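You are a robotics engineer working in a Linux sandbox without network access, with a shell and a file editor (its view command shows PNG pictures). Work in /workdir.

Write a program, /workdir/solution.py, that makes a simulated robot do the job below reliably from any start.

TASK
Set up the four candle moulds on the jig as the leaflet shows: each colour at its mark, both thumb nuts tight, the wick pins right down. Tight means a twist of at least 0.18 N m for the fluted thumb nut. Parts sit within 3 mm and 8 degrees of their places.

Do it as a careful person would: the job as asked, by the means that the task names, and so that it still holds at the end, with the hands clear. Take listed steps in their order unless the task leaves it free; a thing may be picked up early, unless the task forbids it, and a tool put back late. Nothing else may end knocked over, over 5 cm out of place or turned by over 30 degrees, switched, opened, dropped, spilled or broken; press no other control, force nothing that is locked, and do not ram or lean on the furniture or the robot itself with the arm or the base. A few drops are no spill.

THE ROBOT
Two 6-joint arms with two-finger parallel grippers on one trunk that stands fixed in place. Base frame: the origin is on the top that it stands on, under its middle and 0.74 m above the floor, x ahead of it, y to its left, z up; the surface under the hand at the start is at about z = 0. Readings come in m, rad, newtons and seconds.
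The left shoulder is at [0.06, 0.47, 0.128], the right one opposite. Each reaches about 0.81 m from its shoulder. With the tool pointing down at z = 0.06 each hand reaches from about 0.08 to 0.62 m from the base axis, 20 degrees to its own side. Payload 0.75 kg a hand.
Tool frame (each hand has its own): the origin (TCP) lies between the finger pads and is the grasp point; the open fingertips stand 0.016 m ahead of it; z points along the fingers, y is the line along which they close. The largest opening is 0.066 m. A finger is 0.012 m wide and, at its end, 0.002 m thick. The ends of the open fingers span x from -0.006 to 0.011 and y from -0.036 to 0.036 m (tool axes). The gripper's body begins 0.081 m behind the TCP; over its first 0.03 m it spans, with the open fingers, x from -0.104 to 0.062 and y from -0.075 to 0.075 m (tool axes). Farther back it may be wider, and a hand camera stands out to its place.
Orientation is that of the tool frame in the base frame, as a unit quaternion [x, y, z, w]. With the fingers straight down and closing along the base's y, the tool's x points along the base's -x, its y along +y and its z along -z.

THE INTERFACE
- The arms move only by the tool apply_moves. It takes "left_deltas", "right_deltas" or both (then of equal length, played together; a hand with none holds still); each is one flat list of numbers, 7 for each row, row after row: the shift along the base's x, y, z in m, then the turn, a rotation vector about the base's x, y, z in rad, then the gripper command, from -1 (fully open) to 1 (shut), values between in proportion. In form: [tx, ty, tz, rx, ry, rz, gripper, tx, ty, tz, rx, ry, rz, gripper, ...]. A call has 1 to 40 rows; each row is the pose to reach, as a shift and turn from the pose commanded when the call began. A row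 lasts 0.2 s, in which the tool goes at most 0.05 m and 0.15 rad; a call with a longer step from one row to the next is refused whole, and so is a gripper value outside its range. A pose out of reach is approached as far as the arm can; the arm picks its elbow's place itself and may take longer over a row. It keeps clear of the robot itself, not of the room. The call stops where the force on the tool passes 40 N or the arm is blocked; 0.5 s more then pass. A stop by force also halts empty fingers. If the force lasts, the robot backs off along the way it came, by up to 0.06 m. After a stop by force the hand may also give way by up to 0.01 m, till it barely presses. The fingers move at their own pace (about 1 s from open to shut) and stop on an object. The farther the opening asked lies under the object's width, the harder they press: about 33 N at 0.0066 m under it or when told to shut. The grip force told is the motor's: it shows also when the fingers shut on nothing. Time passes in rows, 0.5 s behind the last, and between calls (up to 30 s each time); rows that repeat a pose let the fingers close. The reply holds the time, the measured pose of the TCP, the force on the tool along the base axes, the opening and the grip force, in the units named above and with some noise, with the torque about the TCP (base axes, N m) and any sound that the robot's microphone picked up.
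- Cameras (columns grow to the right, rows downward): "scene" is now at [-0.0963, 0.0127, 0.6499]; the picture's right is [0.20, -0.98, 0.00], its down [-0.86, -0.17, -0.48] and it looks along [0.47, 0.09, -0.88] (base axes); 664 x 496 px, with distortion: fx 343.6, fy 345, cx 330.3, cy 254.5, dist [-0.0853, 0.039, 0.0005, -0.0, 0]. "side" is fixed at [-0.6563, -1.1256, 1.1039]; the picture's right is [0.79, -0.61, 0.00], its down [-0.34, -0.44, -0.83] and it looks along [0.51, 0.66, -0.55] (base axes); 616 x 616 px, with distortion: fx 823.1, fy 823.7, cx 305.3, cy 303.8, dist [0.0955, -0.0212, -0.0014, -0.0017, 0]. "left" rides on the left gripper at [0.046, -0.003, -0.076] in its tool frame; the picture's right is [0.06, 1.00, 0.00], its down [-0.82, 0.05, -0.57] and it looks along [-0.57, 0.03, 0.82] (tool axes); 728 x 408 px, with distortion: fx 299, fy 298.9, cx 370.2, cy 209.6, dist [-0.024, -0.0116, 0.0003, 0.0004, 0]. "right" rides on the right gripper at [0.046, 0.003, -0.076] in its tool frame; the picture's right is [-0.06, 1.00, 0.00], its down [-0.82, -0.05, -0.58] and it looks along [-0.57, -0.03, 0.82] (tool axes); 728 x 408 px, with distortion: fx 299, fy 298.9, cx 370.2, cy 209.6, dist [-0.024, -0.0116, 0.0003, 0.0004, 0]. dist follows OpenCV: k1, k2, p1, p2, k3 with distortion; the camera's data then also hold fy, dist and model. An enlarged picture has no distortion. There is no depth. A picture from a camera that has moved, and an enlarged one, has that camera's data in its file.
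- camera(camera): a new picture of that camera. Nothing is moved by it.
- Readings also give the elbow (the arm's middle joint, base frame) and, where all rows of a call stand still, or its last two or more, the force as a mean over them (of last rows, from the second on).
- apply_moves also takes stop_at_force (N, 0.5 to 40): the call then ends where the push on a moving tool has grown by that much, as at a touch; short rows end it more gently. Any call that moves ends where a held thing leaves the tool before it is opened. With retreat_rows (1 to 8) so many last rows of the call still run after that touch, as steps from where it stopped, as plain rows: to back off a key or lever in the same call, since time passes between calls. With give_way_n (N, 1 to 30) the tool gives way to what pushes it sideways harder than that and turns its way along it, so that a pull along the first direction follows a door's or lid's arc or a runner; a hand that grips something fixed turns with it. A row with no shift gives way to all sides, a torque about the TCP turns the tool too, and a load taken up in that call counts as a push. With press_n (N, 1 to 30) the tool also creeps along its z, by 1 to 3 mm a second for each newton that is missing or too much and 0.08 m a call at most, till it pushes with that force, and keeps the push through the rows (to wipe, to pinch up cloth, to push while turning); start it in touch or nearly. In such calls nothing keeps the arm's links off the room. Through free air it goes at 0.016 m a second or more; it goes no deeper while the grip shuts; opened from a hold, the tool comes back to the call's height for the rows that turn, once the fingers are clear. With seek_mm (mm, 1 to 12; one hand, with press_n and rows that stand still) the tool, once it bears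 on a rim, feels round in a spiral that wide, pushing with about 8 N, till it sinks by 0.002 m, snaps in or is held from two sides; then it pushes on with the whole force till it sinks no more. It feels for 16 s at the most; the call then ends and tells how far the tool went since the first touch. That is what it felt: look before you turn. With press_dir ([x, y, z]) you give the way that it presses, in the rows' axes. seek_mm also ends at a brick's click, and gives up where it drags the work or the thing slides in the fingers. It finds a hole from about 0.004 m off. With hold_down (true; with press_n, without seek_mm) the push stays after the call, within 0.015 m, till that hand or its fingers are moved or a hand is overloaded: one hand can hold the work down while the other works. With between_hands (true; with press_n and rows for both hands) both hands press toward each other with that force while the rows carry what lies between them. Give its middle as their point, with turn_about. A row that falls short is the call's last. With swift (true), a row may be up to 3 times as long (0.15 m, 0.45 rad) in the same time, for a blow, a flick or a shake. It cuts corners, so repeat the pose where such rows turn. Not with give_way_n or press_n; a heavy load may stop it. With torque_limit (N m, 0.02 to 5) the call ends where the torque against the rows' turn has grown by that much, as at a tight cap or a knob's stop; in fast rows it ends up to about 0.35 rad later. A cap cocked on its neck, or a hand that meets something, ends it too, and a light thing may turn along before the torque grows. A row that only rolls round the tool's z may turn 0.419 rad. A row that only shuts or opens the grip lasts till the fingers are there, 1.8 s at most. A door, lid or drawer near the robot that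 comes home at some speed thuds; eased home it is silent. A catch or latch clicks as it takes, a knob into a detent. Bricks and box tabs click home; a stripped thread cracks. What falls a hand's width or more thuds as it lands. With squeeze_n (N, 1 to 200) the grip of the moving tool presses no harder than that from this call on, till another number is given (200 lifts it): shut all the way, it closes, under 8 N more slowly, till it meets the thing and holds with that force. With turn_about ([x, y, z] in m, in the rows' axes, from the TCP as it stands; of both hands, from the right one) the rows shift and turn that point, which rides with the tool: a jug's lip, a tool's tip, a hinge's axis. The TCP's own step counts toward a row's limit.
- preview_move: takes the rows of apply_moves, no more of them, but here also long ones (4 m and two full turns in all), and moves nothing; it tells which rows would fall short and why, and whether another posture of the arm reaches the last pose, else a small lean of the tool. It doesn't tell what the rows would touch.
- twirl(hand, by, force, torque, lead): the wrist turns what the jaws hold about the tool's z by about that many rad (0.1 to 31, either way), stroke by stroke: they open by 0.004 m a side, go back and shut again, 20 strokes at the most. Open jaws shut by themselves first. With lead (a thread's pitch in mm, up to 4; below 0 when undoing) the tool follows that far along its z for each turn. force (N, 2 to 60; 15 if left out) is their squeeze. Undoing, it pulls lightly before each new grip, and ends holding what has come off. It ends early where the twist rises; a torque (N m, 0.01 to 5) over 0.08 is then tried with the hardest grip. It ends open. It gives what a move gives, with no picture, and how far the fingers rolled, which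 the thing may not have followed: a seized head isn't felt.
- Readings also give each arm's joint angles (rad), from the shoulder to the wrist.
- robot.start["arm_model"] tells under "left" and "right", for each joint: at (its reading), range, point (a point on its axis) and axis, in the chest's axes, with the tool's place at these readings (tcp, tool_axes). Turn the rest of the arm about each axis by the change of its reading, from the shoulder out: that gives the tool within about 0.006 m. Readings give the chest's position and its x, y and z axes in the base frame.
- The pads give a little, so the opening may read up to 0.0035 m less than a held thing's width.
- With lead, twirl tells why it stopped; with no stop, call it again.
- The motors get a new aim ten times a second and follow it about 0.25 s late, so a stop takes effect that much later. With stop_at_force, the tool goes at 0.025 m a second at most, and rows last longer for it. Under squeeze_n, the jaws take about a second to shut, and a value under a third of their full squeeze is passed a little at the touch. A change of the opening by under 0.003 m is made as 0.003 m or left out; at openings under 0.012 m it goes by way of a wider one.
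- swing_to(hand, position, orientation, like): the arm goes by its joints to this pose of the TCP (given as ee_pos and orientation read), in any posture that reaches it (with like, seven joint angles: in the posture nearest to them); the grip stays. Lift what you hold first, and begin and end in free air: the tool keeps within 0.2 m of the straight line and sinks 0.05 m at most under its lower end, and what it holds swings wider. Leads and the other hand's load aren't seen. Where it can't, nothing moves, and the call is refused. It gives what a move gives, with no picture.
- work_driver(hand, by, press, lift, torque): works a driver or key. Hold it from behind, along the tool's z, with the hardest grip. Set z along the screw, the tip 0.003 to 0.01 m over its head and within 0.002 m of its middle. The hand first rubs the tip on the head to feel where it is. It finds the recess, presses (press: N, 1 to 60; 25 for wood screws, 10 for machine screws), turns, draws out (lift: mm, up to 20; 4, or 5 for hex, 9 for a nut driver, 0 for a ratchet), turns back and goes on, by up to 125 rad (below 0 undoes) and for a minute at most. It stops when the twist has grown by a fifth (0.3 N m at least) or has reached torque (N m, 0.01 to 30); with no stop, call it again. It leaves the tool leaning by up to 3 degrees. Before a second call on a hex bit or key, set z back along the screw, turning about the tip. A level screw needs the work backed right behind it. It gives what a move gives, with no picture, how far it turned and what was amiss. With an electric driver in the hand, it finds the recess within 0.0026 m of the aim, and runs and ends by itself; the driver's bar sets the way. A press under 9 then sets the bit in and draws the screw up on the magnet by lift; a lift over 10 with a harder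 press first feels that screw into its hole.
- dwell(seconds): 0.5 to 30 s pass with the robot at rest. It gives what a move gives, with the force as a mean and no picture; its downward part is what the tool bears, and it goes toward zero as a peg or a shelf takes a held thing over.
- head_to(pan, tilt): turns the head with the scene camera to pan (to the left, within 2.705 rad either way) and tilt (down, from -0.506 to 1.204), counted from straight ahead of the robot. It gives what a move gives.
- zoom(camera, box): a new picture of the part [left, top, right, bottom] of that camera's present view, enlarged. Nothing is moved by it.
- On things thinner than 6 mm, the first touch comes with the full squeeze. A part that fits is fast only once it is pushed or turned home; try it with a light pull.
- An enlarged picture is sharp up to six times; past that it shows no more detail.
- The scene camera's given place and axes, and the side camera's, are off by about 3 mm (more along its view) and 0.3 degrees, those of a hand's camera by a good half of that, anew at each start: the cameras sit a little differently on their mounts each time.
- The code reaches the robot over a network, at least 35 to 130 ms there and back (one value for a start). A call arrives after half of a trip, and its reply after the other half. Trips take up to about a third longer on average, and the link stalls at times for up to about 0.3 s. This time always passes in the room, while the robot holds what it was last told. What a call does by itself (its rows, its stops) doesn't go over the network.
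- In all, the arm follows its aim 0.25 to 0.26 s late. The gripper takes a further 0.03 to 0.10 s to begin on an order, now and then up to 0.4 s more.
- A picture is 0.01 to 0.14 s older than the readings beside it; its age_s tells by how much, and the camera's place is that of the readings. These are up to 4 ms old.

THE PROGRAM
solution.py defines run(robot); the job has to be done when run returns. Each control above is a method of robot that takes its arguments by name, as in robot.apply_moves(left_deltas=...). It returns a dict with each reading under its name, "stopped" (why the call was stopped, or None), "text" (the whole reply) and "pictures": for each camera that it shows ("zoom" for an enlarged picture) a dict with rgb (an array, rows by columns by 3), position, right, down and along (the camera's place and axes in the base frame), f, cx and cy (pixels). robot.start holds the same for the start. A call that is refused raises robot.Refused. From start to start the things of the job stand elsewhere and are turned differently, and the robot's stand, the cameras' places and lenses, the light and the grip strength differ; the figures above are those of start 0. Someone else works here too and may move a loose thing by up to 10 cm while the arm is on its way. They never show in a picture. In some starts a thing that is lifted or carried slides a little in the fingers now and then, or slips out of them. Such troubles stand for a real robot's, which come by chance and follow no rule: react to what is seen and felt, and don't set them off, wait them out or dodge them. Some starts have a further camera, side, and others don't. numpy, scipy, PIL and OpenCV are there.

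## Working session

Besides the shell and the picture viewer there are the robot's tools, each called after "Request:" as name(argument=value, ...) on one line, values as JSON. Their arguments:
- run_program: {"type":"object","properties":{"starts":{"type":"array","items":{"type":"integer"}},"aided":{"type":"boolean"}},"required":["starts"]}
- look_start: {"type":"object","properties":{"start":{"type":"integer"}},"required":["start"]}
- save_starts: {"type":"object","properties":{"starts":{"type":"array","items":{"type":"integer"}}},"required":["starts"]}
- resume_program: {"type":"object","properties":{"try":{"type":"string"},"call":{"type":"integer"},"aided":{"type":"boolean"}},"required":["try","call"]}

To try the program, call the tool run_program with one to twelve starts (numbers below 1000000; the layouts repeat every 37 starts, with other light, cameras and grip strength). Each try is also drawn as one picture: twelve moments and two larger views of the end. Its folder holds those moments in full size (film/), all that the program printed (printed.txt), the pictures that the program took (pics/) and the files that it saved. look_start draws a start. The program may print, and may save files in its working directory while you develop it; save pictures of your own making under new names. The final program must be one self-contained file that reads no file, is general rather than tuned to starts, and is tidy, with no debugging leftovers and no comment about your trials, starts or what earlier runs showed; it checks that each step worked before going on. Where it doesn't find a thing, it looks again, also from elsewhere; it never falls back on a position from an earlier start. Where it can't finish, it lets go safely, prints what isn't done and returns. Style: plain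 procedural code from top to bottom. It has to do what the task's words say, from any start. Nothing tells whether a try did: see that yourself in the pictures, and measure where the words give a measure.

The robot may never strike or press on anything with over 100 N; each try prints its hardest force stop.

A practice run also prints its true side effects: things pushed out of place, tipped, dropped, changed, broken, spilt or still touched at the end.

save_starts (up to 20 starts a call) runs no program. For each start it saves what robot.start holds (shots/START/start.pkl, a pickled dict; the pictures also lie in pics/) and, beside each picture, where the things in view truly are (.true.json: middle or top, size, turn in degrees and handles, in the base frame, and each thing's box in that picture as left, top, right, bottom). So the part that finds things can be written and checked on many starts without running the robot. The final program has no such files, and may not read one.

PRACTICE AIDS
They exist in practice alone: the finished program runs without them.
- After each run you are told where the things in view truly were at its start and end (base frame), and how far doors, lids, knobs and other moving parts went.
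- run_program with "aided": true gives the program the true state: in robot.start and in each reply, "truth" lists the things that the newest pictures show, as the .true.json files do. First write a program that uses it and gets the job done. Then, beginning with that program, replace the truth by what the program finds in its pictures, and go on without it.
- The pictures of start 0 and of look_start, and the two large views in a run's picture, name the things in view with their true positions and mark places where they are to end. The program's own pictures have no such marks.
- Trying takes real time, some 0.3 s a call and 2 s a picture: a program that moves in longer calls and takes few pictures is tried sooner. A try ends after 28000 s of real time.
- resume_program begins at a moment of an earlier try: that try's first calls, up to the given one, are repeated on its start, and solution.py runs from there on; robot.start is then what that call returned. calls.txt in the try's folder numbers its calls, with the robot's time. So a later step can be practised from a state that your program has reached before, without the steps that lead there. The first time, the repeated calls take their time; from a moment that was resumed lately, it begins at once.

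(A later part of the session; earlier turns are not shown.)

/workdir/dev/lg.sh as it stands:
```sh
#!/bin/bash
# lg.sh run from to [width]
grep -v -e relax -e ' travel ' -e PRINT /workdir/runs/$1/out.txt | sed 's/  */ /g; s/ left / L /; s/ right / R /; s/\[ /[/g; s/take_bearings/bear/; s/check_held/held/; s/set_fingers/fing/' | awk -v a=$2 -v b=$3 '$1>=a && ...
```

View /workdir/runs/021_start2/film.png

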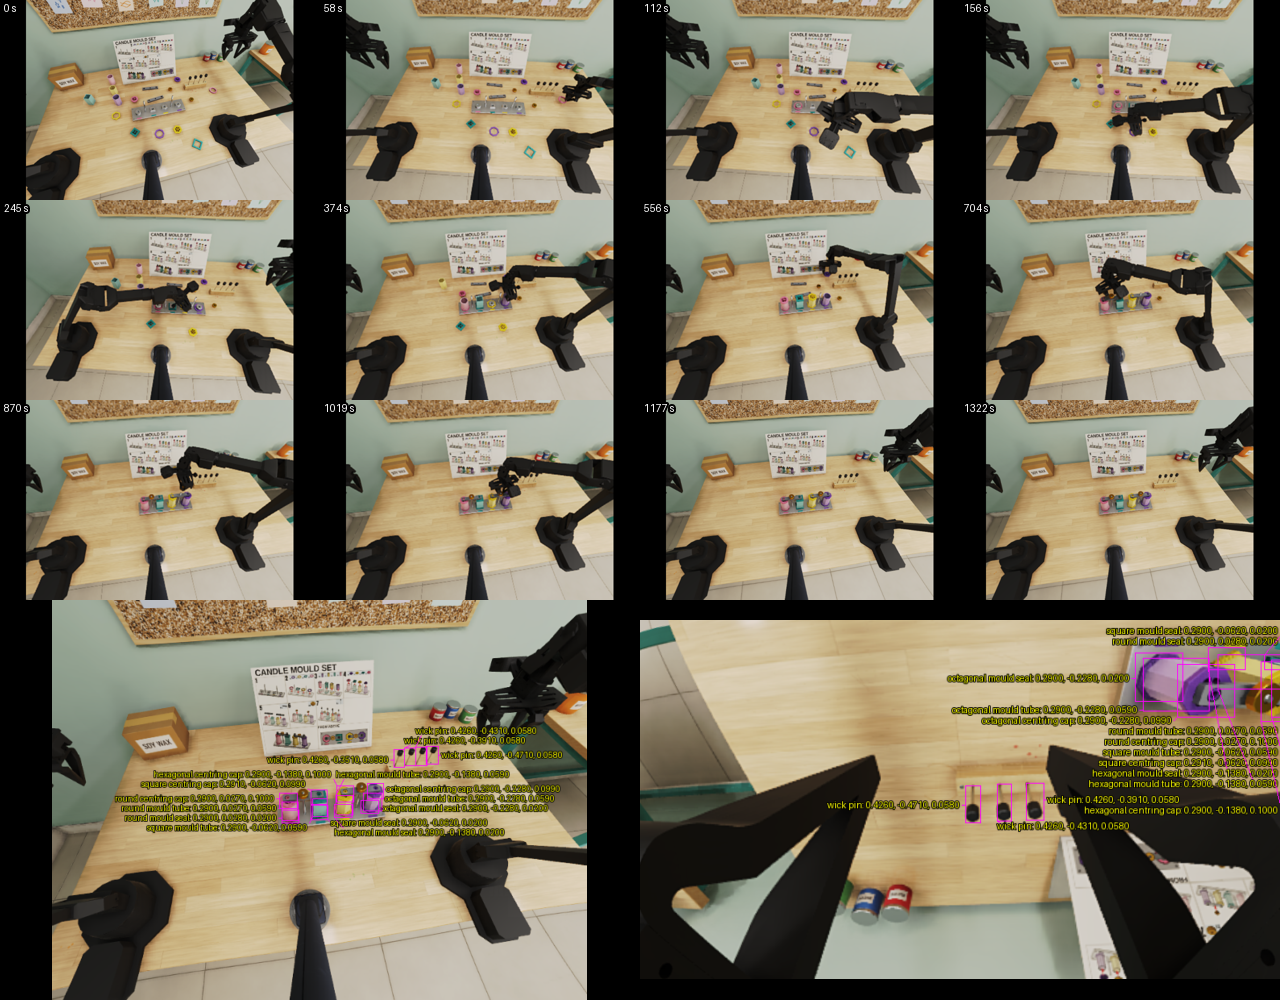

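```bash
cd /workdir; cat src/g_find.py src/h_survey.py
```

```text
# ---------------------------------------------------------------- finding things in a picture

JIG = jig_model()
HUE = {"bar": "iron", "nut": "brass", "pin": "black"}
SPAN = {"seal": 54 * MM, "tube": 48 * MM, "cap": 48 * MM, "bar": 26 * MM, "nut": 30 * MM, "pin": 18 * MM, "jig": 90 * MM}


def ramp(x, zero, one):
    return np.clip((x - zero) / (one - zero), 0, 1)


def wood_of(view):
    """The table's colour in a picture (logarithms), which all other colours are measured from."""
    c = np.log(view["rgb"][::4, ::4].reshape(-1, 3) + 12)
    red, blue = c[:, 0] - c[:, 1], c[:, 2] - c[:, 1]
    wooden = (red > 0) & (red < 0.3) & (blue < -0.13) & (blue > -0.6) & (c[:, 1] > 4.6)
    return np.median(c[wooden], 0) if wooden.sum() > 100 else np.log([222, 200, 156])


def likeness(view, hue):
    """For each pixel, how well it has one of the kit's colours (0 to 1)."""
    if "tint" not in view["cache"]:
        c = np.log(cv2.GaussianBlur(view["rgb"], (0, 0), 0.8) + 12) - np.float32(view.setdefault("wood", wood_of(view)))
        view["cache"]["tint"] = c[..., 0] - c[..., 1], c[..., 2] - c[..., 1], c.mean(2)
    red, blue, light = view["cache"]["tint"]
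    if hue == "pink":
        return ramp(blue, 0.05, 0.15) * ramp(red, -0.01, 0.05) * ramp(blue - 1.2 * red, 0.3, 0.18) * ramp(light, -1.5, -1.1)
    if hue == "purple":
        return ramp(blue - 1.2 * red, 0.1, 0.22) * ramp(red, -0.01, 0.05) * ramp(light, -1.5, -1.1)
    if hue == "teal":
        return ramp(red, -0.11, -0.18) * ramp(blue, -0.08, 0.02)
    if hue == "deep teal":
        return ramp(red, -0.25, -0.45) * ramp(blue, -0.15, 0.0)
    if hue == "yellow":
        return ramp(-blue - 2 * red, 0.03, 0.15) * ramp(blue, -0.03, -0.1)
    if hue == "brass":
        return ramp(blue, -0.3, -0.5) * ramp(red, 0.1, 0.2)
    if hue == "steel":
        return ramp(blue, 0.04, 0.14) * ramp(np.abs(red + 0.42 * blue), 0.14, 0.08) * ramp(light, -1.4, -1.1)
    if hue == "iron":
        return likeness(view, "steel") * ramp(light, -0.1, -0.3)
    if hue == "black":
        return ramp(light, -0.6, -0.9) * ramp(blue, -0.25, -0.1) * ramp(np.abs(red), 0.3, 0.2)
    return ramp(np.abs(red - 0.02), 0.16, 0.1) * ramp(blue, 0.15, 0.1) * ramp(blue, -0.4, -0.3)


def colour_map(view, hue):
    """Where a picture has a colour, leaving out the dark things that reach in from its border: those are the robot."""
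    if "robot" not in view["cache"]:
        dark = (likeness(view, "black") + likeness(view, "iron") > 0.3).astype(np.uint8)
        labels = cv2.connectedComponents(cv2.morphologyEx(dark, cv2.MORPH_CLOSE, np.ones((3, 3))))[1]
        view["cache"]["robot"] = np.isin(labels, np.r_[labels[0], labels[-1], labels[:, 0], labels[:, -1]]) & (labels > 0)
    return likeness(view, hue) * ~(view["cache"]["robot"] & (hue in ("black", "iron")))


def level_map(view, image, centre, radius, z, cell_size):
    """An image laid on the level z around a centre, and the place of each of its cells."""
    steps = np.arange(-radius, radius + cell_size / 2, cell_size)
    grid = np.stack(np.meshgrid(centre[0] + steps, centre[1] + steps, [z], indexing="ij"), -1)[:, :, 0]
    pixels = project(view, grid)
    return sample(image, pixels) * in_frame(view, pixels, 0), grid


def in_the_open(points):
    """Which points lie before the big things at the back of the table."""
    feet = cell.get("big things", np.zeros((0, 3)))
    feet = feet[feet[:, 2] == 0]
    front = np.full(400, np.inf)
    np.minimum.at(front, np.rint(feet[:, 1] / 0.01).astype(int) + 200, feet[:, 0])
    return points[:, 0] < front[np.rint(np.clip(points[:, 1], -1.9, 1.9) / 0.01).astype(int) + 200] - 5 * MM


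def likely_places(view, image, span, centre, radius, z, count, others=()):
    """The middles of the best patches of a size in an image of likeness, leaving out those that the other bodies make."""
    flat, grid = level_map(view, image, centre, radius + span, z, 3 * MM)
    eye = view["pose"][:3, 3]
    behind = eye + (grid[flat > 0.1] - eye) * (eye[2] + 2 * MM) / (eye[2] - z)
    flat[flat > 0.1] *= unhidden(eye, behind, others) & in_the_open(grid[flat > 0.1])
    size = span / (3 * MM)
    contrast = cv2.GaussianBlur(flat, (0, 0), 0.4 * size) - 0.8 * cv2.GaussianBlur(flat, (0, 0), 0.9 * size)
    peaks = (contrast >= cv2.dilate(contrast, np.ones((int(size / 2) | 1,) * 2))) & (contrast > 0.03)
    peaks &= length(grid[..., :2] - centre[:2]) < radius
    return grid[peaks][np.argsort(-contrast[peaks])[:count]]


def close_up(camera, view, point, radius):
    """An enlarged picture of what lies around a point in a camera's present view."""
    size = np.array(view["rgb"].shape[1::-1])
    half = size * np.clip(radius * view["f"][0] / carry(inverse(view["pose"]), point)[2] / size[1], 1 / 12, 0.49)
    middle = np.clip(project(view, point), half, size - half)
    picture = cell["robot"].zoom(camera=camera, box=np.r_[middle - half, middle + half].astype(int).tolist())["pictures"]["zoom"]
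    return dict(make_view(picture, view["pose"]), wood=view.setdefault("wood", wood_of(view)))


def patch_of(view, point, radius, grain=MM):
    """The part of a picture around a point, resampled so that a pixel there is about one grain."""
    scale = carry(inverse(view["pose"]), point)[2] / view["f"][0] / grain
    half = int(radius / grain)
    offset = half - scale * project(view, point)
    source = view["rgb"] if scale > 0.6 else cv2.blur(view["rgb"], (int(1 / scale + 0.5),) * 2)
    rgb = cv2.warpAffine(source, np.c_[np.eye(2) * scale, offset], (2 * half + 1,) * 2, borderMode=cv2.BORDER_REPLICATE)
    return dict(view, rgb=rgb, f=view["f"] * scale, centre=view["centre"] * scale + offset, cache={},
                wood=view.setdefault("wood", wood_of(view)))


def covered(view, bodies, stride=2):
    """Which pixels of a picture the bodies cover."""
    height, width = view["rgb"].shape[:2]
    pixels = np.stack(np.meshgrid(np.arange(0, width, stride), np.arange(0, height, stride)), -1)
    hidden = ~unhidden(view["pose"][:3, 3], onto_level(view, pixels, -2 * MM), bodies).reshape(pixels.shape[:2])
    return cv2.warpAffine(hidden.astype(np.float32), np.eye(2, 3) * stride, (width, height), borderMode=cv2.BORDER_REPLICATE)


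def colour_stencil(view, model, pose, free=1.0):
    """Weights that are positive on a body's image and negative on a seam around it; of a pin, only the head is black."""
    inside = covered(view, [(dict(model, solids=model["solids"][:1]) if model["black"] else model, pose)])
    seam = (cv2.dilate(inside, np.ones((11, 11))) - cv2.dilate(inside, np.ones((3, 3)))) * free
    return inside * free / max((inside * free).sum(), 0.4 * inside.sum(), 1) - 0.6 * seam / max(seam.sum(), 1)


def slid_onto(patch, hue, model, pose, z, reach):
    """The body shifted over the level z to where its colour and its edges match best, and how well they do."""
    _, pixels, normals = edges_in_view(patch, [(model, pose)])
    stencil = np.zeros(patch["rgb"].shape, np.float32)
    stencil[..., 0] = colour_stencil(patch, model, pose)
    np.add.at(stencil[..., 1:], tuple(np.rint(pixels[:, ::-1]).astype(int).T), 1.5 * doubled(normals) / max(len(pixels), 20))
    image = np.dstack([likeness(patch, hue), edge_energy(patch, 1.3)]).astype(np.float32)
    score = cv2.matchTemplate(image, stencil[reach:-reach, reach:-reach], cv2.TM_CCORR)
    shift = np.array(np.unravel_index(score.argmax(), score.shape))[::-1] - reach
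    middle = np.array(patch["rgb"].shape[:2]) // 2
    a, b = onto_level(patch, [middle, middle + shift], z)
    return score.max(), shifted(pose, b - a)


def middle_of(model, pose):
    return carry(pose, (model["points"].min(0) + model["points"].max(0)) / 2)


def radius_of(model):
    return length(np.ptp(model["points"], axis=0)) / 2


def colour_match(view, hue, model, pose, others):
    """How well a body's image has its colour and its surroundings have not, where other bodies do not hide them."""
    middle, radius = middle_of(model, pose), radius_of(model)
    patch, eye = patch_of(view, middle, radius + 10 * MM, max(MM, radius / 60)), view["pose"][:3, 3]
    nearer = [(m, p) for m, p in others if length(p[:3, 3] - eye) < length(pose[:3, 3] - eye) and m is not JIG]
    return float((likeness(patch, hue) * colour_stencil(patch, model, pose, 1 - covered(patch, nearer, 3))).sum())


def spot(view, kind, hue, model, stances, centre, radius, others=(), loose=(1.5 * MM, 0.5 * DEG), count=6):
    """The places within a radius where a thing may be, in one of the stances, as (score, pose), best first.

    loose tells how far its height and its lean may differ from the stance's.
    """
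    z = np.mean([middle_of(model, stance)[2] for stance in stances])
    grain = max(MM, radius_of(model) / 70)
    guesses, found = [], []
    for place in [np.r_[centre[:2], z], *likely_places(view, colour_map(view, hue), SPAN[kind], centre, radius, z, count, others)]:
        reach = int((8 * MM + 0.35 * radius_of(model)) / grain)
        patch = patch_of(view, place, radius_of(model) + (reach + 5) * grain, grain)
        starts = [shifted(stance, (place - middle_of(model, stance)) * [1, 1, 0]) for stance in stances]
        guesses.append(max((slid_onto(patch, hue, model, pose, z, reach) for pose in starts), key=lambda guess: guess[0]))
    for rough, pose in sorted(guesses, key=lambda guess: -guess[0]):
        middle = middle_of(model, pose)
        if rough > 0.35 and len(found) < 5 and all(length(middle_of(model, other) - middle) > 4 * MM for _, other in found):
            coarse = 2.5 * grain * view["f"][0] / length(middle - view["pose"][:3, 3])
            motion, share, _ = fit_edges([view], [(model, pose)], [4 * MM, 4 * MM, loose[0], loose[1], loose[1], 8 * DEG], others,
                                         middle, (max(4, 1.5 * coarse), max(3, coarse), 3, 2, 2))
            found.append((share * max(colour_match(view, hue, model, motion @ pose, others), 0) ** 0.5, motion @ pose))
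    return sorted(found, key=lambda fit: -fit[0])


def period_of(part):
    """The least turn about its axis that leaves a part the same; nothing for a round one."""
    sides = {"bar": 2, "nut": 12, "pin": 0}.get(part["kind"], SIDES.get(part["colour"]))
    return 2 * np.pi / sides if sides else 0.0


def like(part, pose, model_pose):
    """Of the poses in which a part looks the same as in this one, that which is nearest to the model pose."""
    turn, period = yaw_of(inverse(pose) @ model_pose), period_of(part)
    return spun(pose, turn - wrap(turn, period) if period else turn)


def flipped(part, pose):
    """The part upside down in the same space."""
    return pose @ make_pose([0, 0, HEIGHT[part["kind"]] * MM], np.diag([1.0, -1, -1]))


def lowest_of(part, pose):
    return carry(pose, part["model"]["points"])[:, 2].min() - 0.4 * MM


def resting(part, pose, point):
    """The pose shifted so that the part rests on a level with its middle over a point of that level."""
    return shifted(pose, point - np.r_[middle_of(part["model"], pose)[:2], lowest_of(part, pose)])


def turned_stances(stance, period, step):
    return [make_pose([0, 0, 0], rot_z(yaw)) @ stance for yaw in np.linspace(0, period, max(1, round(period / step)), False)]


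def upright_stances(part):
    """A part standing on the table."""
    return turned_stances(np.eye(4), period_of(part), (9 if part["kind"] == "bar" else 15) * DEG)


def lying_stances(part):
    """A tube on its side."""
    return turned_stances(make_pose([0, 0, (BORE[part["colour"]] + 3.3) * MM], rot_y(90 * DEG)), np.pi, 12 * DEG)


def new_part(kind, colour=None):
    return {"kind": kind, "colour": colour, "name": f"{colour} {kind}" if colour else kind, "model": part_model(kind, colour),
            "hue": "deep teal" if colour == "teal" and kind != "tube" else HUE.get(kind, colour),
            "pose": None, "last seen": None, "seat": None, "stopovers": 0, "mishaps": 0, "hunts": 0}


def spot_part(view, part, stances, centre, radius, others=(), **options):
    return spot(view, part["kind"], part["hue"], part["model"], stances, centre, radius, others, **options)


def largest_patch(mask):
    labels = cv2.connectedComponents(mask.astype(np.uint8), connectivity=4)[1]
    return labels == np.bincount(labels[labels > 0], minlength=1).argmax()


def big_things(view, beyond):
    """Points on the leaflet, the box, the tins and the wall: the feet of all that is large and not table."""
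    strange = (1 - likeness(view, "wood")) * (1 - likeness(view, "black"))
    flat, grid = level_map(view, strange, np.array([beyond + 0.1, 0.1]), 0.9, 0.0, 4 * MM)
    table = largest_patch(cv2.morphologyEx((flat < 0.5).astype(np.uint8), cv2.MORPH_OPEN, np.ones((3, 3))))
    mask = largest_patch(cv2.morphologyEx((~table).astype(np.uint8), cv2.MORPH_OPEN, np.ones((23, 23))) * (grid[..., 0] > beyond))
    feet = grid[(np.cumsum(mask, 0) == 1) & mask][::2]
    return np.vstack([feet + [0.15 * z, 0, z] for z in np.arange(0.0, 0.26, 0.015)])


# ---------------------------------------------------------------- the survey of the table

SURE, LIKELY = 0.55, 0.42
TABLE_REACH = 0.72

parts = []
places = []


def rack_model():
    model = new_model()
    add_prism(model, 4, (12, 85), 0, RACK_TOP)
    return model


RACK = rack_model()


def head_view(picture):
    view = make_view(picture)
    view["pose"] = view["read"] @ cell.get("head error", np.eye(4))
    return view


def panorama():
    """The head camera's whole view in three times the detail, put together from nine enlarged pictures."""
    plain = cell["plain"] = head_view(cell["robot"].camera(camera="scene")["pictures"]["scene"])
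    height, width = plain["rgb"].shape[:2]
    f, size = 3 * plain["f"][0], (3 * width, 3 * height)
    total, weight = np.zeros(size[::-1] + (3,), np.float32), np.full(size[::-1], 1e-6, np.float32)
    for left in np.linspace(0, 0.64 * width, 3):
        for top in np.linspace(0, 0.64 * height, 3):
            box = [int(left), int(top), int(left + 0.36 * width), int(top + 0.36 * height)]
            tile = head_view(cell["robot"].zoom(camera="scene", box=box)["pictures"]["zoom"])
            scale = f / tile["f"][0]
            warp = np.c_[np.eye(2) * scale, 3 * plain["centre"] - scale * tile["centre"]]
            rows, columns = (np.minimum(np.arange(n), np.arange(n)[::-1]) for n in tile["rgb"].shape[:2])
            fade = cv2.warpAffine(np.minimum.outer(rows, columns).astype(np.float32), warp, size)
            total += cv2.warpAffine(tile["rgb"], warp, size, borderMode=cv2.BORDER_REPLICATE) * fade[..., None]
            weight += fade
    return dict(plain, rgb=total / weight[..., None], f=np.array([f, f]), centre=3 * plain["centre"], dist=np.zeros(5), cache={})


def find_jig(view):
    """Finds the jig, and from its standing level on the table how far the head camera is off."""
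    stances = [make_pose([0, 0, 0], rot_z(yaw)) for yaw in np.arange(-24, 25, 6) * DEG]
    found = spot(view, "jig", "steel", JIG, stances, np.array([0.28, 0.0]), 0.4, loose=(4 * MM, 0.4 * DEG), count=8)
    if not found or found[0][0] < SURE:
        return False
    seen, along = found[0][1], view["pose"][:3, 2]
    cell["jig"] = make_pose(seen[:3, 3] - along * seen[2, 3] / along[2], rot_z(yaw_of(seen)))
    view["pose"] = cell["plain"]["pose"] = cell["jig"] @ inverse(seen) @ view["pose"]
    cell["head error"] = inverse(view["read"]) @ view["pose"]
    cell["big things"] = big_things(view, cell["jig"][0, 3] + 0.12)
    return True


def list_the_work():
    """The parts, and their places in the order of the leaflet."""
    for kind in SEAT_Z:
        spots = [(None, y) for y in STUD_Y] if kind in ("bar", "nut") else STATION_Y.items()
        for colour, y in spots:
            part = new_part(kind, None if kind == "pin" else colour)
            name = f"{colour} {kind}" if colour else f"{'left' if y > 0 else 'right'} {kind}"
            pose = cell["jig"] @ make_pose([0, y * MM, SEAT_Z[kind] * MM], rot_z(90 * DEG))
            parts.append(part)
            places.append({"kind": kind, "colour": part["colour"], "name": name, "y": y, "pose": pose, "part": None})


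def places_for(part):
    return [place for place in places if place["part"] is None and (place["kind"], place["colour"]) == (part["kind"], part["colour"])]


def body_of(part):
    return part["model"], part["pose"]


def lose(part):
    """Forgets where a part is, but not where it was last."""
    if part["seat"]:
        part["seat"]["part"] = None
    if part["pose"] is not None:
        part["last seen"] = middle_of(*body_of(part))
    part["seat"] = part["pose"] = None


def fixed_bodies():
    """The jig and what is seated on it."""
    return [(JIG, cell["jig"])] + [body_of(part) for part in parts if part["seat"]]


def loose_parts():
    held = [arm["holds"] for arm in arms.values()]
    return [part for part in parts if not part["seat"] and not any(part is other for other in held)]


def loose_bodies():
    """The rack and the parts that are known to lie about."""
    rack = [(RACK, cell["rack"])] if "rack" in cell else []
    return rack + [body_of(part) for part in loose_parts() if part["pose"] is not None]


def all_bodies(but=None):
    return [body for body in fixed_bodies() + loose_bodies() if but is None or body[1] is not but["pose"]]


def near(bodies, point, radius):
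    return [(model, pose) for model, pose in bodies if length((middle_of(model, pose) - point)[:2]) < radius + radius_of(model)]


def is_taken(part, pose, share=0.35):
    """Whether another part is already known to be there, within a share of their sizes."""
    middle = middle_of(part["model"], pose)
    return any(length(middle_of(*body_of(other)) - middle) < share * (SPAN[part["kind"]] + SPAN[other["kind"]])
               for other in parts if other is not part and other["pose"] is not None)


def levelled(part, pose, stance):
    """A pose that was fitted, put back on the stance's height and lean."""
    turned = make_pose([0, 0, 0], rot_z(yaw_of(pose @ inverse(stance)))) @ stance
    return shifted(turned, (middle_of(part["model"], pose) - middle_of(part["model"], turned)) * [1, 1, 0])


def sightings(view, part, others, odd):
    """Where on the table a part may be, as (score, pose); odd says whether it may also have fallen over."""
    kinds = [upright_stances(part)] + ([lying_stances(part)] if odd and part["kind"] == "tube" else [])
    return [(score, levelled(part, pose, stances[0])) for stances in kinds
            for score, pose in spot_part(view, part, stances, cell["jig"][:3, 3], TABLE_REACH, others)]


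def recognise(view, wanted):
    """Gives each wanted part the place that matches it best: first the plain cases, then those half hidden or fallen."""
    for least, odd in ((SURE, False), (LIKELY, True)):
        missing, bodies = [part for part in wanted if part["pose"] is None], all_bodies()
        found = {part["name"]: part for part in missing}
        found = {name: sightings(view, part, bodies, odd) for name, part in found.items()}
        for score, pose, part in sorted([(*fit, part) for part in missing for fit in found[part["name"]]], key=lambda fit: -fit[0]):
            if score > least and part["pose"] is None and not is_taken(part, pose):
                part["pose"] = pose


def is_there(view, part, pose, slack, least):
    """Whether a part is seen at about a pose; nothing where it would be too well hidden to tell."""
    body, middle = (part["model"], pose), middle_of(part["model"], pose)
    others = near(all_bodies(part), middle, 0.12)
    if len(edges_in_view(view, [body], others)[0]) < max(0.3 * len(edges_in_view(view, [body])[0]), 20):
        return None
    motion, share, _ = fit_edges([view], [body], [slack, slack, 0.5 * MM, 0.3 * DEG, 0.3 * DEG, 2 * DEG], others, middle, (5, 3, 2, 2))
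    colour = max(colour_match(view, part["hue"], part["model"], motion @ pose, others), 0)
    return bool(share * colour ** 0.5 > least and length(carry(motion, middle) - middle) < 3 * slack)


def pins_in(rack):
    return [rack @ make_pose([0, y * RACK_PITCH * MM, PIN_FOOT * MM]) for y in (-1.5, -0.5, 0.5, 1.5)]


def find_rack(view):
    """The rack is under a row of evenly spaced black heads."""
    pin, best = part_model("pin"), (0.5, None)
    heads = likely_places(view, colour_map(view, "black"), SPAN["pin"], cell["jig"][:3, 3], TABLE_REACH, (PIN_FOOT + 100) * MM, 40)
    for a, b in itertools.combinations(heads * [1, 1, 0], 2):
        for share in (-0.5, 0.5, 1.5) if abs(length(b - a) - RACK_PITCH * MM) < 7 * MM else ():
            rack = make_pose(a + share * (b - a), rot_z(np.arctan2(a[0] - b[0], b[1] - a[1])))
            motion, fitted, _ = fit_edges([view], [(RACK, rack)] + [(pin, pose) for pose in pins_in(rack)],
                                          [4 * MM, 4 * MM, 0.2 * MM, 0.1 * DEG, 0.1 * DEG, 4 * DEG], reaches=(12, 8, 4, 3, 2))
            best = max(best, (fitted, motion @ rack), key=lambda fit: fit[0])
    if best[1] is not None:
        cell["rack"] = make_pose(best[1][:3, 3] * [1, 1, 0], rot_z(yaw_of(best[1])))


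def find_pins(view, wanted):
    """Gives the wanted pins those holes of the rack that are seen to have one."""
    if "rack" not in cell:
        find_rack(view)
    for pose in pins_in(cell["rack"]) if "rack" in cell else ():
        if wanted and not is_taken(wanted[0], pose) and is_there(view, wanted[0], pose, 2.5 * MM, 0.25):
            wanted.pop(0)["pose"] = pose


def look_round(pan, tilt):
    """Turns the head and takes in its whole view, placed by the jig where that is in sight."""
    take_readings(cell["robot"].head_to(pan=float(pan), tilt=float(tilt)))
    view = panorama()
    if "jig" in cell:
        motion, share, _ = fit_edges([view], fixed_bodies(), [2 * MM] * 3 + [0.2 * DEG] * 3, (), view["pose"][:3, 3], (8, 5, 3, 2))
        view["pose"] = inverse(motion) @ view["pose"] if share > 0.5 else view["pose"]
    return view


def check_seats(view):
    """A seated part that has nothing on it may have been knocked off."""
    filled = [place for place in places if place["part"]]
    for index, place in enumerate(filled):
        bare = not any(abs(other["y"] - place["y"]) < 50 for other in filled[index + 1:])
        if bare and is_there(view, place["part"], place["part"]["pose"], 1.2 * MM, 0.2) is False:
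            place["part"]["mishaps"] = 2
            lose(place["part"])


def survey():
    """With both hands out of the way, finds the jig and the loose parts from the head camera.

    A part that has had two mishaps may lie anyhow, and is left to the hunt.
    """
    for hand in HANDS:
        park(hand)
    for pan in (np.arctan2(cell["jig"][1, 3], 0.75),) if "jig" in cell else (0.05, 0.5, -0.4):
        view = look_round(pan, 1.0)
        if "jig" in cell or find_jig(view):
            break
    else:
        raise Trouble("the jig is not to be found")
    if not places:
        list_the_work()
    check_seats(view)
    for part in loose_parts():
        if part["pose"] is not None and (part["mishaps"] > 1 or is_there(view, part, part["pose"], 2.5 * MM, 0.3) is False):
            lose(part)
    wanted = [part for part in loose_parts() if part["pose"] is None and part["mishaps"] < 2]
    find_pins(view, [part for part in wanted if part["kind"] == "pin"])
    recognise(view, [part for part in wanted if part["kind"] != "pin"])
```

```bash
cd /workdir; cat src/i_plan.py
```

```text
# ---------------------------------------------------------------- choosing hand, grip and way

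PINCH_Z = {"seal": 5.5, "tube": 56, "cap": 10, "bar": 5.5, "nut": 10.5, "pin": 100}
TIPS_Z = {"seal": 2.0, "tube": 42, "cap": 4.5, "bar": 1.2, "nut": 3, "pin": 92.5}
MOUTH_Z = {"seal": SPIGOT_TOP, "tube": SPIGOT_TOP, "cap": 94, "bar": STUD_TOP, "nut": STUD_TOP, "pin": 111}
TILTS = (0, 8, -8, 16, -16, 24, -24, 32, -32)
PIN_TILTS = (0, 8, -8, 16, 24, -48, -56)
ODD_TILTS = tuple(sorted(range(-144, 145, 8), key=abs))
OVER_ALL = 0.16
TOO_COSTLY, HOPELESS = 45.0, 1000.0

failed_grips = []


def width_of(part):
    """What lies between the pads; a seal would squash, so it is taken by its wall."""
    wall = {"tube": 3.3, "cap": 4.9}.get(part["kind"])
    return MM * (2 * (BORE[part["colour"]] + wall) if wall else {"seal": 8, "bar": 20, "nut": 28.8, "pin": 17.6}[part["kind"]])


def offset_of(part):
    """How far from a part's axis the fingers meet."""
    return (BORE[part["colour"]] + 4) * MM if part["kind"] == "seal" else 0.0


def hold_of(part, twist, tilt, cant, side):
    """A grip, as the tool's pose in the part's own frame, with the lowest corner of the fingertips at its proper height."""
    kind = part["kind"]
    R = attitude(twist + (0 if kind == "bar" else 90 * DEG), tilt, cant)
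    room = (PINCH_Z[kind] - TIPS_Z[kind] - 7 * abs(np.sin(tilt))) * MM - (width_of(part) / 2 + 4 * MM) * abs(np.sin(cant))
    depth = np.clip(room / max(np.cos(tilt), 0.01), 4 * MM if abs(tilt) > 36 * DEG else -1, TIP)
    return make_pose([0, 0, PINCH_Z[kind] * MM] - R @ [1.5 * MM, side * offset_of(part), TIP - depth], R)


def styles_for(part, pose, onto_jig):
    """The twists (onto the corners), tilts, cants and sides that a part may be held with.

    A pin goes onto the jig only at tilts at which the hand's camera sees its point.
    """
    kind, odd = part["kind"], not stands(pose)
    tilts = PIN_TILTS if kind == "pin" and onto_jig else ODD_TILTS if odd and not onto_jig else TILTS
    cants = (0, 10, -10, 16, -16) if kind == "bar" and not onto_jig else (0,)
    twists = (0, 30) if odd and part["colour"] == "yellow" and kind != "seal" else (0,)
    return [(twist * DEG, tilt * DEG, cant * DEG, side) for twist in twists for cant in cants for tilt in tilts
            for side in ((1, -1) if kind == "seal" else (0,))]


def look_alikes(part, pose):
    """The poses in which a part fills the same space."""
    ends = [pose, flipped(part, pose)] if part["kind"] in REVERSIBLE and pose[2, 2] < 0.8 else [pose]
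    return [spun(end, spin) for end in ends for spin in np.arange(0, 2 * np.pi - 0.01, period_of(part) or 15 * DEG)]


def obstacles(but=None):
    """Points on everything that the hand must not touch."""
    ring = np.c_[np.cos(np.arange(0, 6.28, 0.1)), np.sin(np.arange(0, 6.28, 0.1)), np.zeros(63)]
    columns = [(SHOULDER[hand] * [1, 1, 0], radius, top) for hand in HANDS for radius, top in ((0.105, 0.025), (0.075, 0.17))]
    columns.append((np.zeros(3), 0.042, 0.07))
    points = [foot + ring * radius + [0, 0, z] for foot, radius, top in columns for z in np.arange(top, 0, -0.02)]
    points += [centre + ring[::3] * 0.026 for centre in MAST]
    bodies = all_bodies(but)
    return np.vstack(points + [cell["big things"]] + [outline(model, pose, np.array([0, 0, 1.0]))[0] for model, pose in bodies])


def around(points, pose):
    """The obstacles that matter for a grip on a part at a pose; the spigot that it sits on does not."""
    distance = length(points[:, :2] - pose[:2, 3])
    at_station = stands(pose) and any(length(place["pose"][:2, 3] - pose[:2, 3]) < 4 * MM for place in places)
    return points[(distance < 0.3) & ((distance > 0.032 * at_station) | (points[:, 2] > (SPIGOT_TOP + 1) * MM))]


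def floor_at(points):
    """The height of the table, or of the jig's plate, under each point."""
    return PLATE_TOP * MM * (np.abs(carry(inverse(cell["jig"]), points)[..., :2]) < [0.046, 0.171]).all(-1)


def fingertips(tool, opening):
    return carry(tool, [[x * MM, side * (opening / 2 + 2 * MM), TIP] for x in (-4, 8.5) for side in (-1, 1)])


def off_the_floor(tool, opening):
    """The tool drawn back along its fingers until their tips are clear of the floor."""
    tips = fingertips(tool, opening)
    lack = max((floor_at(tips) + 1.0 * MM - tips[:, 2]).max(), 0)
    return shifted(tool, tool[:3, 2] * lack / tool[2, 2])


def clearance(tool, opening, points):
    """How far the hand stays from the points, and all but its fingertips from the table."""
    model, local = hand_model(round(opening / MM)), carry(inverse(tool), points)
    local = local[(np.abs(local - [-0.025, 0, -0.1]) < [0.11, 0.1, 0.14]).all(1)]
    gaps = [(local @ planes[:, :3].T - planes[:, 3]).max(1).min() for planes, _ in model["solids"] if len(local)]
    return min(gaps + [carry(tool, model["corners"])[:, 2].min(), 0.02])


def crowding(tool, width, points):
    """A cost for how near the hand comes to other things with a thing of that width, and the opening to come and go with."""
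    poses, options = (tool, shifted(tool, [0, 0, 0.025]), shifted(tool, -0.03 * tool[:3, 2])), []
    for spare, price in ((12 * MM, 0), (7 * MM, 1.5)):
        room = min(clearance(pose, min(width + spare, FULL_OPEN), points) for pose in poses)
        options.append((price + 8 * ramp(room, 10 * MM, 0) ** 2 + 3 * max(0, -room / MM), min(width + spare, FULL_OPEN)))
        if room > 6 * MM:
            break
    return min(options)


def strain(hand, tool, rise, bound=HOPELESS):
    """A cost that grows as the tool slants, and as its pose, or the one above it, comes near the arm's limits."""
    slant = np.square(np.arcsin(np.clip(tool[2, :2], -1, 1)) / [14 * DEG, 7 * DEG]).sum() / 2
    wrist = tool[:3, 3] - WRIST_TO_TCP * tool[:3, 2]
    behind_mast = wrist[0] < 0 and wrist[1] * np.sign(SHOULDER[hand][1]) < 0.1
    if tool[2, 2] > -np.cos(63 * DEG) or abs(tool[2, 1]) > 0.55 or slant > bound or behind_mast or margin_of(backward(hand, tool)) < -0.25:
        return HOPELESS
    low, high = joints_for(hand, tool), joints_for(hand, shifted(tool, [0, 0, rise]))
    if min(margin_of(low), margin_of(high)) < 0:
        return HOPELESS
    elbow = 6 * ramp(high[2], 1.2, LOWEST[2]) ** 2 + 6 * ramp(max(low[2], high[2]), 2.55, HIGHEST[2]) ** 2
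    failures = sum(other == hand and length(gap(tool, failed) / [0.02, 0.02, 0.02, 0.3, 0.3, 0.3]) < 1 for other, failed in failed_grips)
    return slant + elbow + 3 * ramp(abs(low[5]), 2.7, HIGHEST[5]) + 0.1 * abs(low[5]) + abs(low[3]) + 12 * failures


def rise_at(part, pose):
    """How far a part has to go straight up to be clear of where it is."""
    if stands(pose) and pose[2, 3] > 10 * MM:
        return max(MOUTH_Z[part["kind"]] * MM - pose[2, 3], 5 * MM) + 12 * MM
    return RACK_TOP * MM + 5 * MM if stands(pose) and part["kind"] == "pin" else 0.025


def best_grip(hand, part, pose, hold, width, points, bound=HOPELESS):
    """The best way for a hand to have a part in this hold at a pose, or at one that looks the same."""
    best, rise, poses = {"cost": HOPELESS}, rise_at(part, pose), look_alikes(part, pose)
    for least, index in sorted((strain(hand, other @ hold, rise, bound), index) for index, other in enumerate(poses)):
        if least < min(bound, best["cost"], TOO_COSTLY):
            tool = off_the_floor(poses[index] @ hold, width + 7 * MM)
            drawn = length(tool[:3, 3] - (poses[index] @ hold)[:3, 3])
            depth = TIP - carry(inverse(tool) @ poses[index], [0, 0, PINCH_Z[part["kind"]] * MM])[2]
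            cost, opening = crowding(tool, width, around(points, pose))
            cost += least + 8 * np.clip(min(3 * MM - depth, drawn - 0.5 * MM) / MM, 0, None)
            if cost < min(best["cost"], TOO_COSTLY):
                best = {"cost": cost, "pose": poses[index], "tool": tool, "width": width, "opening": opening}
    return best


def best_leg(part, start, target, points, bound, takes):
    """The best way, if it costs less than the bound, for one hand to take a part from a pose to a target.

    takes keeps the grips at that pose from one target to the next.
    """
    best = {"cost": bound}
    for style in styles_for(part, start, "kind" in target):
        for hand in HANDS:
            width = width_of(part) / np.cos(style[0])
            if (hand, style) not in takes:
                takes[hand, style] = best_grip(hand, part, start, hold_of(part, *style), width, points, best["cost"])
            take = takes[hand, style]
            if take["cost"] < best["cost"]:
                hold = inverse(take["pose"]) @ take["tool"]
                put = best_grip(hand, part, target["pose"], hold, width, points, best["cost"] - take["cost"])
                if take["cost"] + put["cost"] < best["cost"]:
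                    best = {"cost": take["cost"] + put["cost"], "part": part, "hand": hand, "take": take, "to": target}
    return best


def free_spots(radius, points, middle=None):
    """Bare places on the table, those first that both hands reach best, or that are nearest to a middle."""
    grid = np.stack(np.meshgrid(np.arange(0.04, 0.56, 0.015), np.arange(-0.6, 0.6, 0.015), [0.0]), -1).reshape(-1, 3)
    room = cKDTree(points[points[:, 2] < 0.14][:, :2]).query(grid[:, :2])[0] - radius
    far = np.max([length((grid - SHOULDER[hand])[:, :2]) for hand in HANDS], 0) if middle is None else length((grid - middle)[:, :2])
    order, spots = np.argsort(far + 1.5 * np.maximum(0.045 - room, 0)), []
    for index in order[(room[order] > 0.014) & (floor_at(grid[order]) == 0)]:
        if len(spots) < 4 and all(length(grid[index] - other) > 0.04 for other in spots):
            spots.append(grid[index])
    return spots


def standing_stopovers(part, points, middle=None):
    """Bare places where a part can be stood to change hands or grips."""
    yaws = np.linspace(0, period_of(part), 3 if period_of(part) > 1 else 1, False)
    spots = [] if part["kind"] == "pin" else free_spots(length(part["model"]["points"][:, :2]).max(), points, middle)
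    return [{"pose": make_pose(point, rot_z(yaw)), "rest": make_pose(point, rot_z(yaw)), "price": 0} for point in spots for yaw in yaws]


def leaning_stopovers(part, points, middle=None):
    """Ways to put down a part that cannot be stood: when let go, a long one sinks onto its side and a flat one onto its foot."""
    long, stopovers = part["kind"] in ("tube", "pin"), []
    for point in free_spots(radius_of(part["model"]) + 10 * MM, points, middle):
        for yaw in np.arange(0, 360, 45) * DEG:
            leans = (90, 70, 55) if long else (0, 35, 55, 68, 78)
            poses = [resting(part, make_pose([0, 0, 0], rot_z(yaw) @ rot_y(lean * DEG) @ rot_z(90 * DEG)), point) for lean in leans]
            stopovers += [{"pose": pose, "rest": poses[0] if long else make_pose(point), "price": 8 * long + ((lean - leans[0]) / 20) ** 2}
                          for lean, pose in zip(leans, poses) if lean]
    return stopovers


def plan_move(part, place):
    """The next move toward a place: straight there, or to a stopover if that is far better.

    A pin stops over in another mould, other parts on the table.
    """
    points, takes = obstacles(but=part), {}
    best = best_leg(part, part["pose"], place, points, HOPELESS, takes)
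    detour = 5 + 10 * part["stopovers"]
    moulds = [other for other in places if other["kind"] == part["kind"] == "pin" and other["part"] is None and other is not place]
    for worth, stopovers in ((2, lambda: moulds + standing_stopovers(part, points)), (40, lambda: leaning_stopovers(part, points))):
        onwards = {}
        for stopover in stopovers() if best["cost"] > detour + worth else []:
            extra, rest = detour + stopover.get("price", 0), stopover.get("rest", stopover["pose"])
            leg = best_leg(part, part["pose"], stopover, points, best["cost"] - extra, takes)
            if "hand" in leg:
                if rest.tobytes() not in onwards:
                    onwards[rest.tobytes()] = best_leg(part, rest, place, points, min(best["cost"] - extra, 2 * TOO_COSTLY), {})["cost"]
                cost = leg["cost"] + extra + onwards[rest.tobytes()]
                best = min(best, dict(leg, cost=cost), key=lambda move: move["cost"])
    return best


def next_move(kind):
    """The best move toward one of the empty places for a kind of part; a part that lies on the jig goes first.

    The pins go first to the moulds farthest from their rack, so that the nearer ones can serve as stopovers.
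    """
    empty = [place for place in places if place["kind"] == kind and place["part"] is None]
    spare = [part for part in loose_parts() if part["kind"] == kind and part["pose"] is not None]
    strays = [part for part in spare if floor_at(middle_of(*body_of(part))) > 0]
    if kind == "pin":
        order = sorted((place for place in places if place["kind"] == kind),
                       key=lambda place: -length(place["pose"][:2, 3] - cell.get("rack", np.eye(4))[:2, 3]))
        first = [place["part"] for place in order].index(None)
        empty, spare = [order[first]], [place["part"] for place in order[first:] if place["part"]] + spare
    best = {"cost": HOPELESS}
    for choice in (strays, spare):
        if best["cost"] > 100:
            for place in empty:
                for part in choice:
                    if part["colour"] == place["colour"] and best["cost"] > 4:
                        best = min(best, plan_move(part, place), key=lambda move: move["cost"])
    return best


def clearing_move(kind):
    """A move that takes another part from beside one that no hand gets at."""
    best = {"cost": HOPELESS}
    known = [part for part in loose_parts() if part["pose"] is not None]
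    for other in known:
        middle, points, takes = middle_of(*body_of(other)), obstacles(), {}
        if any(part is not other and part["kind"] == kind and near([body_of(part)], middle, 0.07) for part in known):
            for stopover in standing_stopovers(other, points):
                leg = best_leg(other, other["pose"], stopover, obstacles(but=other), HOPELESS, takes)
                best = min(best, dict(leg, cost=leg["cost"] + 20 * other["stopovers"]), key=lambda move: move["cost"])
    return best
```

```bash
cd /workdir/dev; echo ---8; bash lg.sh 021_start8 466 530 200; echo ---8b;  bash lg.sh 021_start8 705 750 200
```

```text
---8
466 604 glide R moved [0.5 0.78 -21.0] off [-0.2 1.3 5.8 0.3 -0.0 0.2] F [2.7, 10.0, 18.5] w 19.2
467 604 held R 0.97/1 change [0.2 0.0 -0.8 0.1 0.3 0. ] foot [2.3 -0. 18.8] axis [-7.8 -0.4 -56.7]
467 604 bear R 0.72 [0.5 -0.8 -0.1 -0.0 0.1 0.0]
467 604 look_ahead L bar held off [0.25 0.2 0.4 -0.0 -0.0 0.2]
467 604 push_home True
469 606 fing R 32.20 w 32.3 N 0.1 moved [0. 0.0 0.3 0.0 -0.0 0. ]
471 607 bear R 0.78 [-0.2 0.1 0.5 0.1 -0. 0.1 ]
471 607 measure R bar 0.97/1 arm [-0. -0.0 0.0 -0. 0. -0. ] part [240.1 33.2 100.6] 89.9 0.3
471 607 sits True
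471 607 ===== bar -> table R 7.55 tilt -0.0 cant 10.0 head 95.0 32.0 at [324.2 -125.8 0. ] to [115. 45. 0.]
473 612 measure R bar 0.82/1 arm [0.4 -0.2 0.1 -0.0 -0. 0.0] part [323.5 -125.6 0.0] 95.1 0.1
474 614 glide R moved [-8.69 -0.4 -35.7] off [-0.8 0.0 -0.2 -0. -0.1 -0.1 ] F [2.8, 2.9, 4.9] w 32.3
475 614 measure R bar 0.97/1 arm [0. -0.0 -0.1 0.0 -0.0 0. ] part [323.4 -125.5 0.0] 95.0 0.2
476 615 glide R moved [-0.79 -0.8 -13.0] off [0.8 -0.6 0.3 0.0 -0.3 -0.0] F [2.9, 3.3, 4.5] w 32.3
478 617 fing R 0.00 w 19.9 N 32.8 moved [0.0 0.0 -0.1 0.0 -0.0 -0.0]
479 618 TROUBLE Trouble('the R arm was stopped: stopped in row 1 (right hand): the held thing L the tool; the commanded pose is now the measured one')
480 618 held raised Trouble('the bar has slipped out of the fingers')
481 620 fing raised Trouble('the R arm was stopped: stopped in row 1 (right hand): the held thing L the tool; the commanded pose is now the measured one')
483 623 regain_command R True [0.57 0.4 0.2 0.1 -0.1 -0.0]
496 629 survey missing ['bar']
510 642 bear R 0.79 [-0.2 -0.1 -0.9 0.1 0.1 0.1]
510 642 look_down_on [318.64 -145.2 5. ] ('right', array([372. , -237.5, 265.5]))
514 647 bear R 0.81 [0.1 -0.6 -0.5 -0.0 -0.0 -0.0]
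514 647 look_down_on [312.85 -143.2 14. ] ('right', array([162.9, -404.2, 229.0]))
515 647 fit_anyhow bar 0.87 point [314.7 -143.9 11. ] [313.3 -127.2 6.3] lean 0.2 low 1.1
515 647 examine bar [318.64 -145.2 5. ] [313.3 -127.2 5.1] lean 0.0 low 0.0
515 647 hunt bar False [313.31 -127.2 5.1] lean 0.0 low 0.0
515 647 ===== bar -> table R 8.30 tilt -0.0 cant -10.0 head -87.6 32.0 at [313.3 -127.2 0. ] to [115. -45. 0.]
519 676 measure R bar 0.82/1 arm [-0.1 0.7 1.6 -0.1 -0.0 -0.0] part [313.9 -126.4 0.8] -87.8 0.0
520 677 glide R moved [-3.09 -0.2 -35.1] off [1.1 -0.6 0.0 0.0 -0.3 0.0] F [2.6, 2.6, 4.8] w 31.9
521 677 measure R bar 0.85/1 arm [0.0 0.0 0.0 0.0 0.0 -0. ] part [314. -126.6 0.6] -87.7 0.0
522 679 glide R moved [-2.19 0.7 -13.7] off [1.3 0.3 0.2 -0.1 0.0 0.1] F [4.0, 3.0, 9.7] w 31.9
524 681 fing R 0.00 w 19.9 N 32.6 moved [0.1 0.1 0.0 0.0 -0.0 -0.0]
526 682 held R 0.99/1 change [0.4 -0.0 1.0 -1.2 -0.1 0.1] foot [1.4 -0.0 21.2] axis [0.0 -1.2 -57.2]
529 689 held R 0.95/1 change [0.0 0.1 0.0 -1.0 -0.0 0.0] foot [1.5 0.1 21.3] axis [0.1 -2.2 -57.2]
529 689 bear R 0.82 [-1.1 0.3 -1.9 -0.0 -0.3 0.1]
529 689 look_ahead L bar held off [-125.91 -77.8 62.3 0.4 0.4 -29.5]
530 691 bring_over 0.11 tool [115.2 -43.4 21.2] tilt -0.0 head 60.1 q [1.4 0.4 1.6 -0.0 1.1 0.3]
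---8b
705 915 bear L 0.85 [0.0 -0. -0.1 0. -0.0 -0.1]
705 915 measure L nut 0.76/1 arm [0.0 0. 0.0 -0.0 0. 0. ] part [239.3 32.8 110.0] 30.8 0.6
705 915 sits True
705 915 ===== nut -> R nut right 0.14 tilt -0.0 cant 0.0 head 27.2 40.8 at [245.0 -313.0 0. ] to [239.2 -133.2 111. ]
709 927 measure R nut 0.80/1 arm [0.4 -0.1 1.7 0.0 0.1 0.2] part [244.9 -312.8 0.6] -62.6 0.1
710 928 glide R moved [0.35 0.2 -35.9] off [-0.5 1.3 1.1 0.1 -0.1 -0.0] F [0.6, 1.6, 5.8] w 41.3
711 928 measure R nut 0.73/1 arm [-0.0 -0.0 0.0 -0. 0. 0. ] part [245.1 -312.5 0.3] -63.2 0.1
712 930 glide R moved [0.17 0.0 -18.7 ] off [-0.6 0.9 1.3 0.1 -0.2 0.0] F [0.2, 1.9, 5.4] w 41.3
713 931 glide R moved [-1.3 -2.29 8.3] off [-1.9 -1.3 -0.2 -0.2 0.2 0.2 ] F [-0.8, -0.3, -8.3] w 41.3
714 932 glide R moved [1.02 0.8 -8.3] off [-0.9 -0.4 1.3 0. -0.0 0.1] F [0.4, 1.8, 6.3] w 41.3
715 932 glide R moved [0.14 -0.0 7.9] off [-0.8 -0.5 -0.7 0.0 -0.1 -0.0] F [-1.2, -0.7, -8.3] w 41.3
716 934 glide R moved [-0.45 1.7 -8.6] off [-1.2 1.2 0.6 0.0 -0.0 0.1] F [1.3, 1.2, 6.3] w 41.3
718 935 fing R 0.00 w 28.2 N 33.2 moved [-0.7 0.7 -0.2 -0. 0.0 0.1]
720 936 held R 0.48/31 change [0. 0. 0. 0. 0. 0.] foot [0.6 0. 19.3] axis [-0.0 0. -57.3 ]
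721 938 bring_over raised Trouble('the R arm was stopped: stopped in row 1 (right hand): the held thing L the tool; the commanded pose is now the measured one')
721 938 TROUBLE Trouble('the R arm was stopped: stopped in row 1 (right hand): the held thing L the tool; the commanded pose is now the measured one')
722 938 held raised Trouble('the nut has slipped out of the fingers')
724 940 fing R 12.00 w 12.0 N 0.1 moved [1.5 1.5 0.1 0.3 -0.4 0.0]
726 942 regain_command R True [1.05 0.6 0.4 0.2 -0.2 -0.0]
738 946 survey missing ['nut']
```

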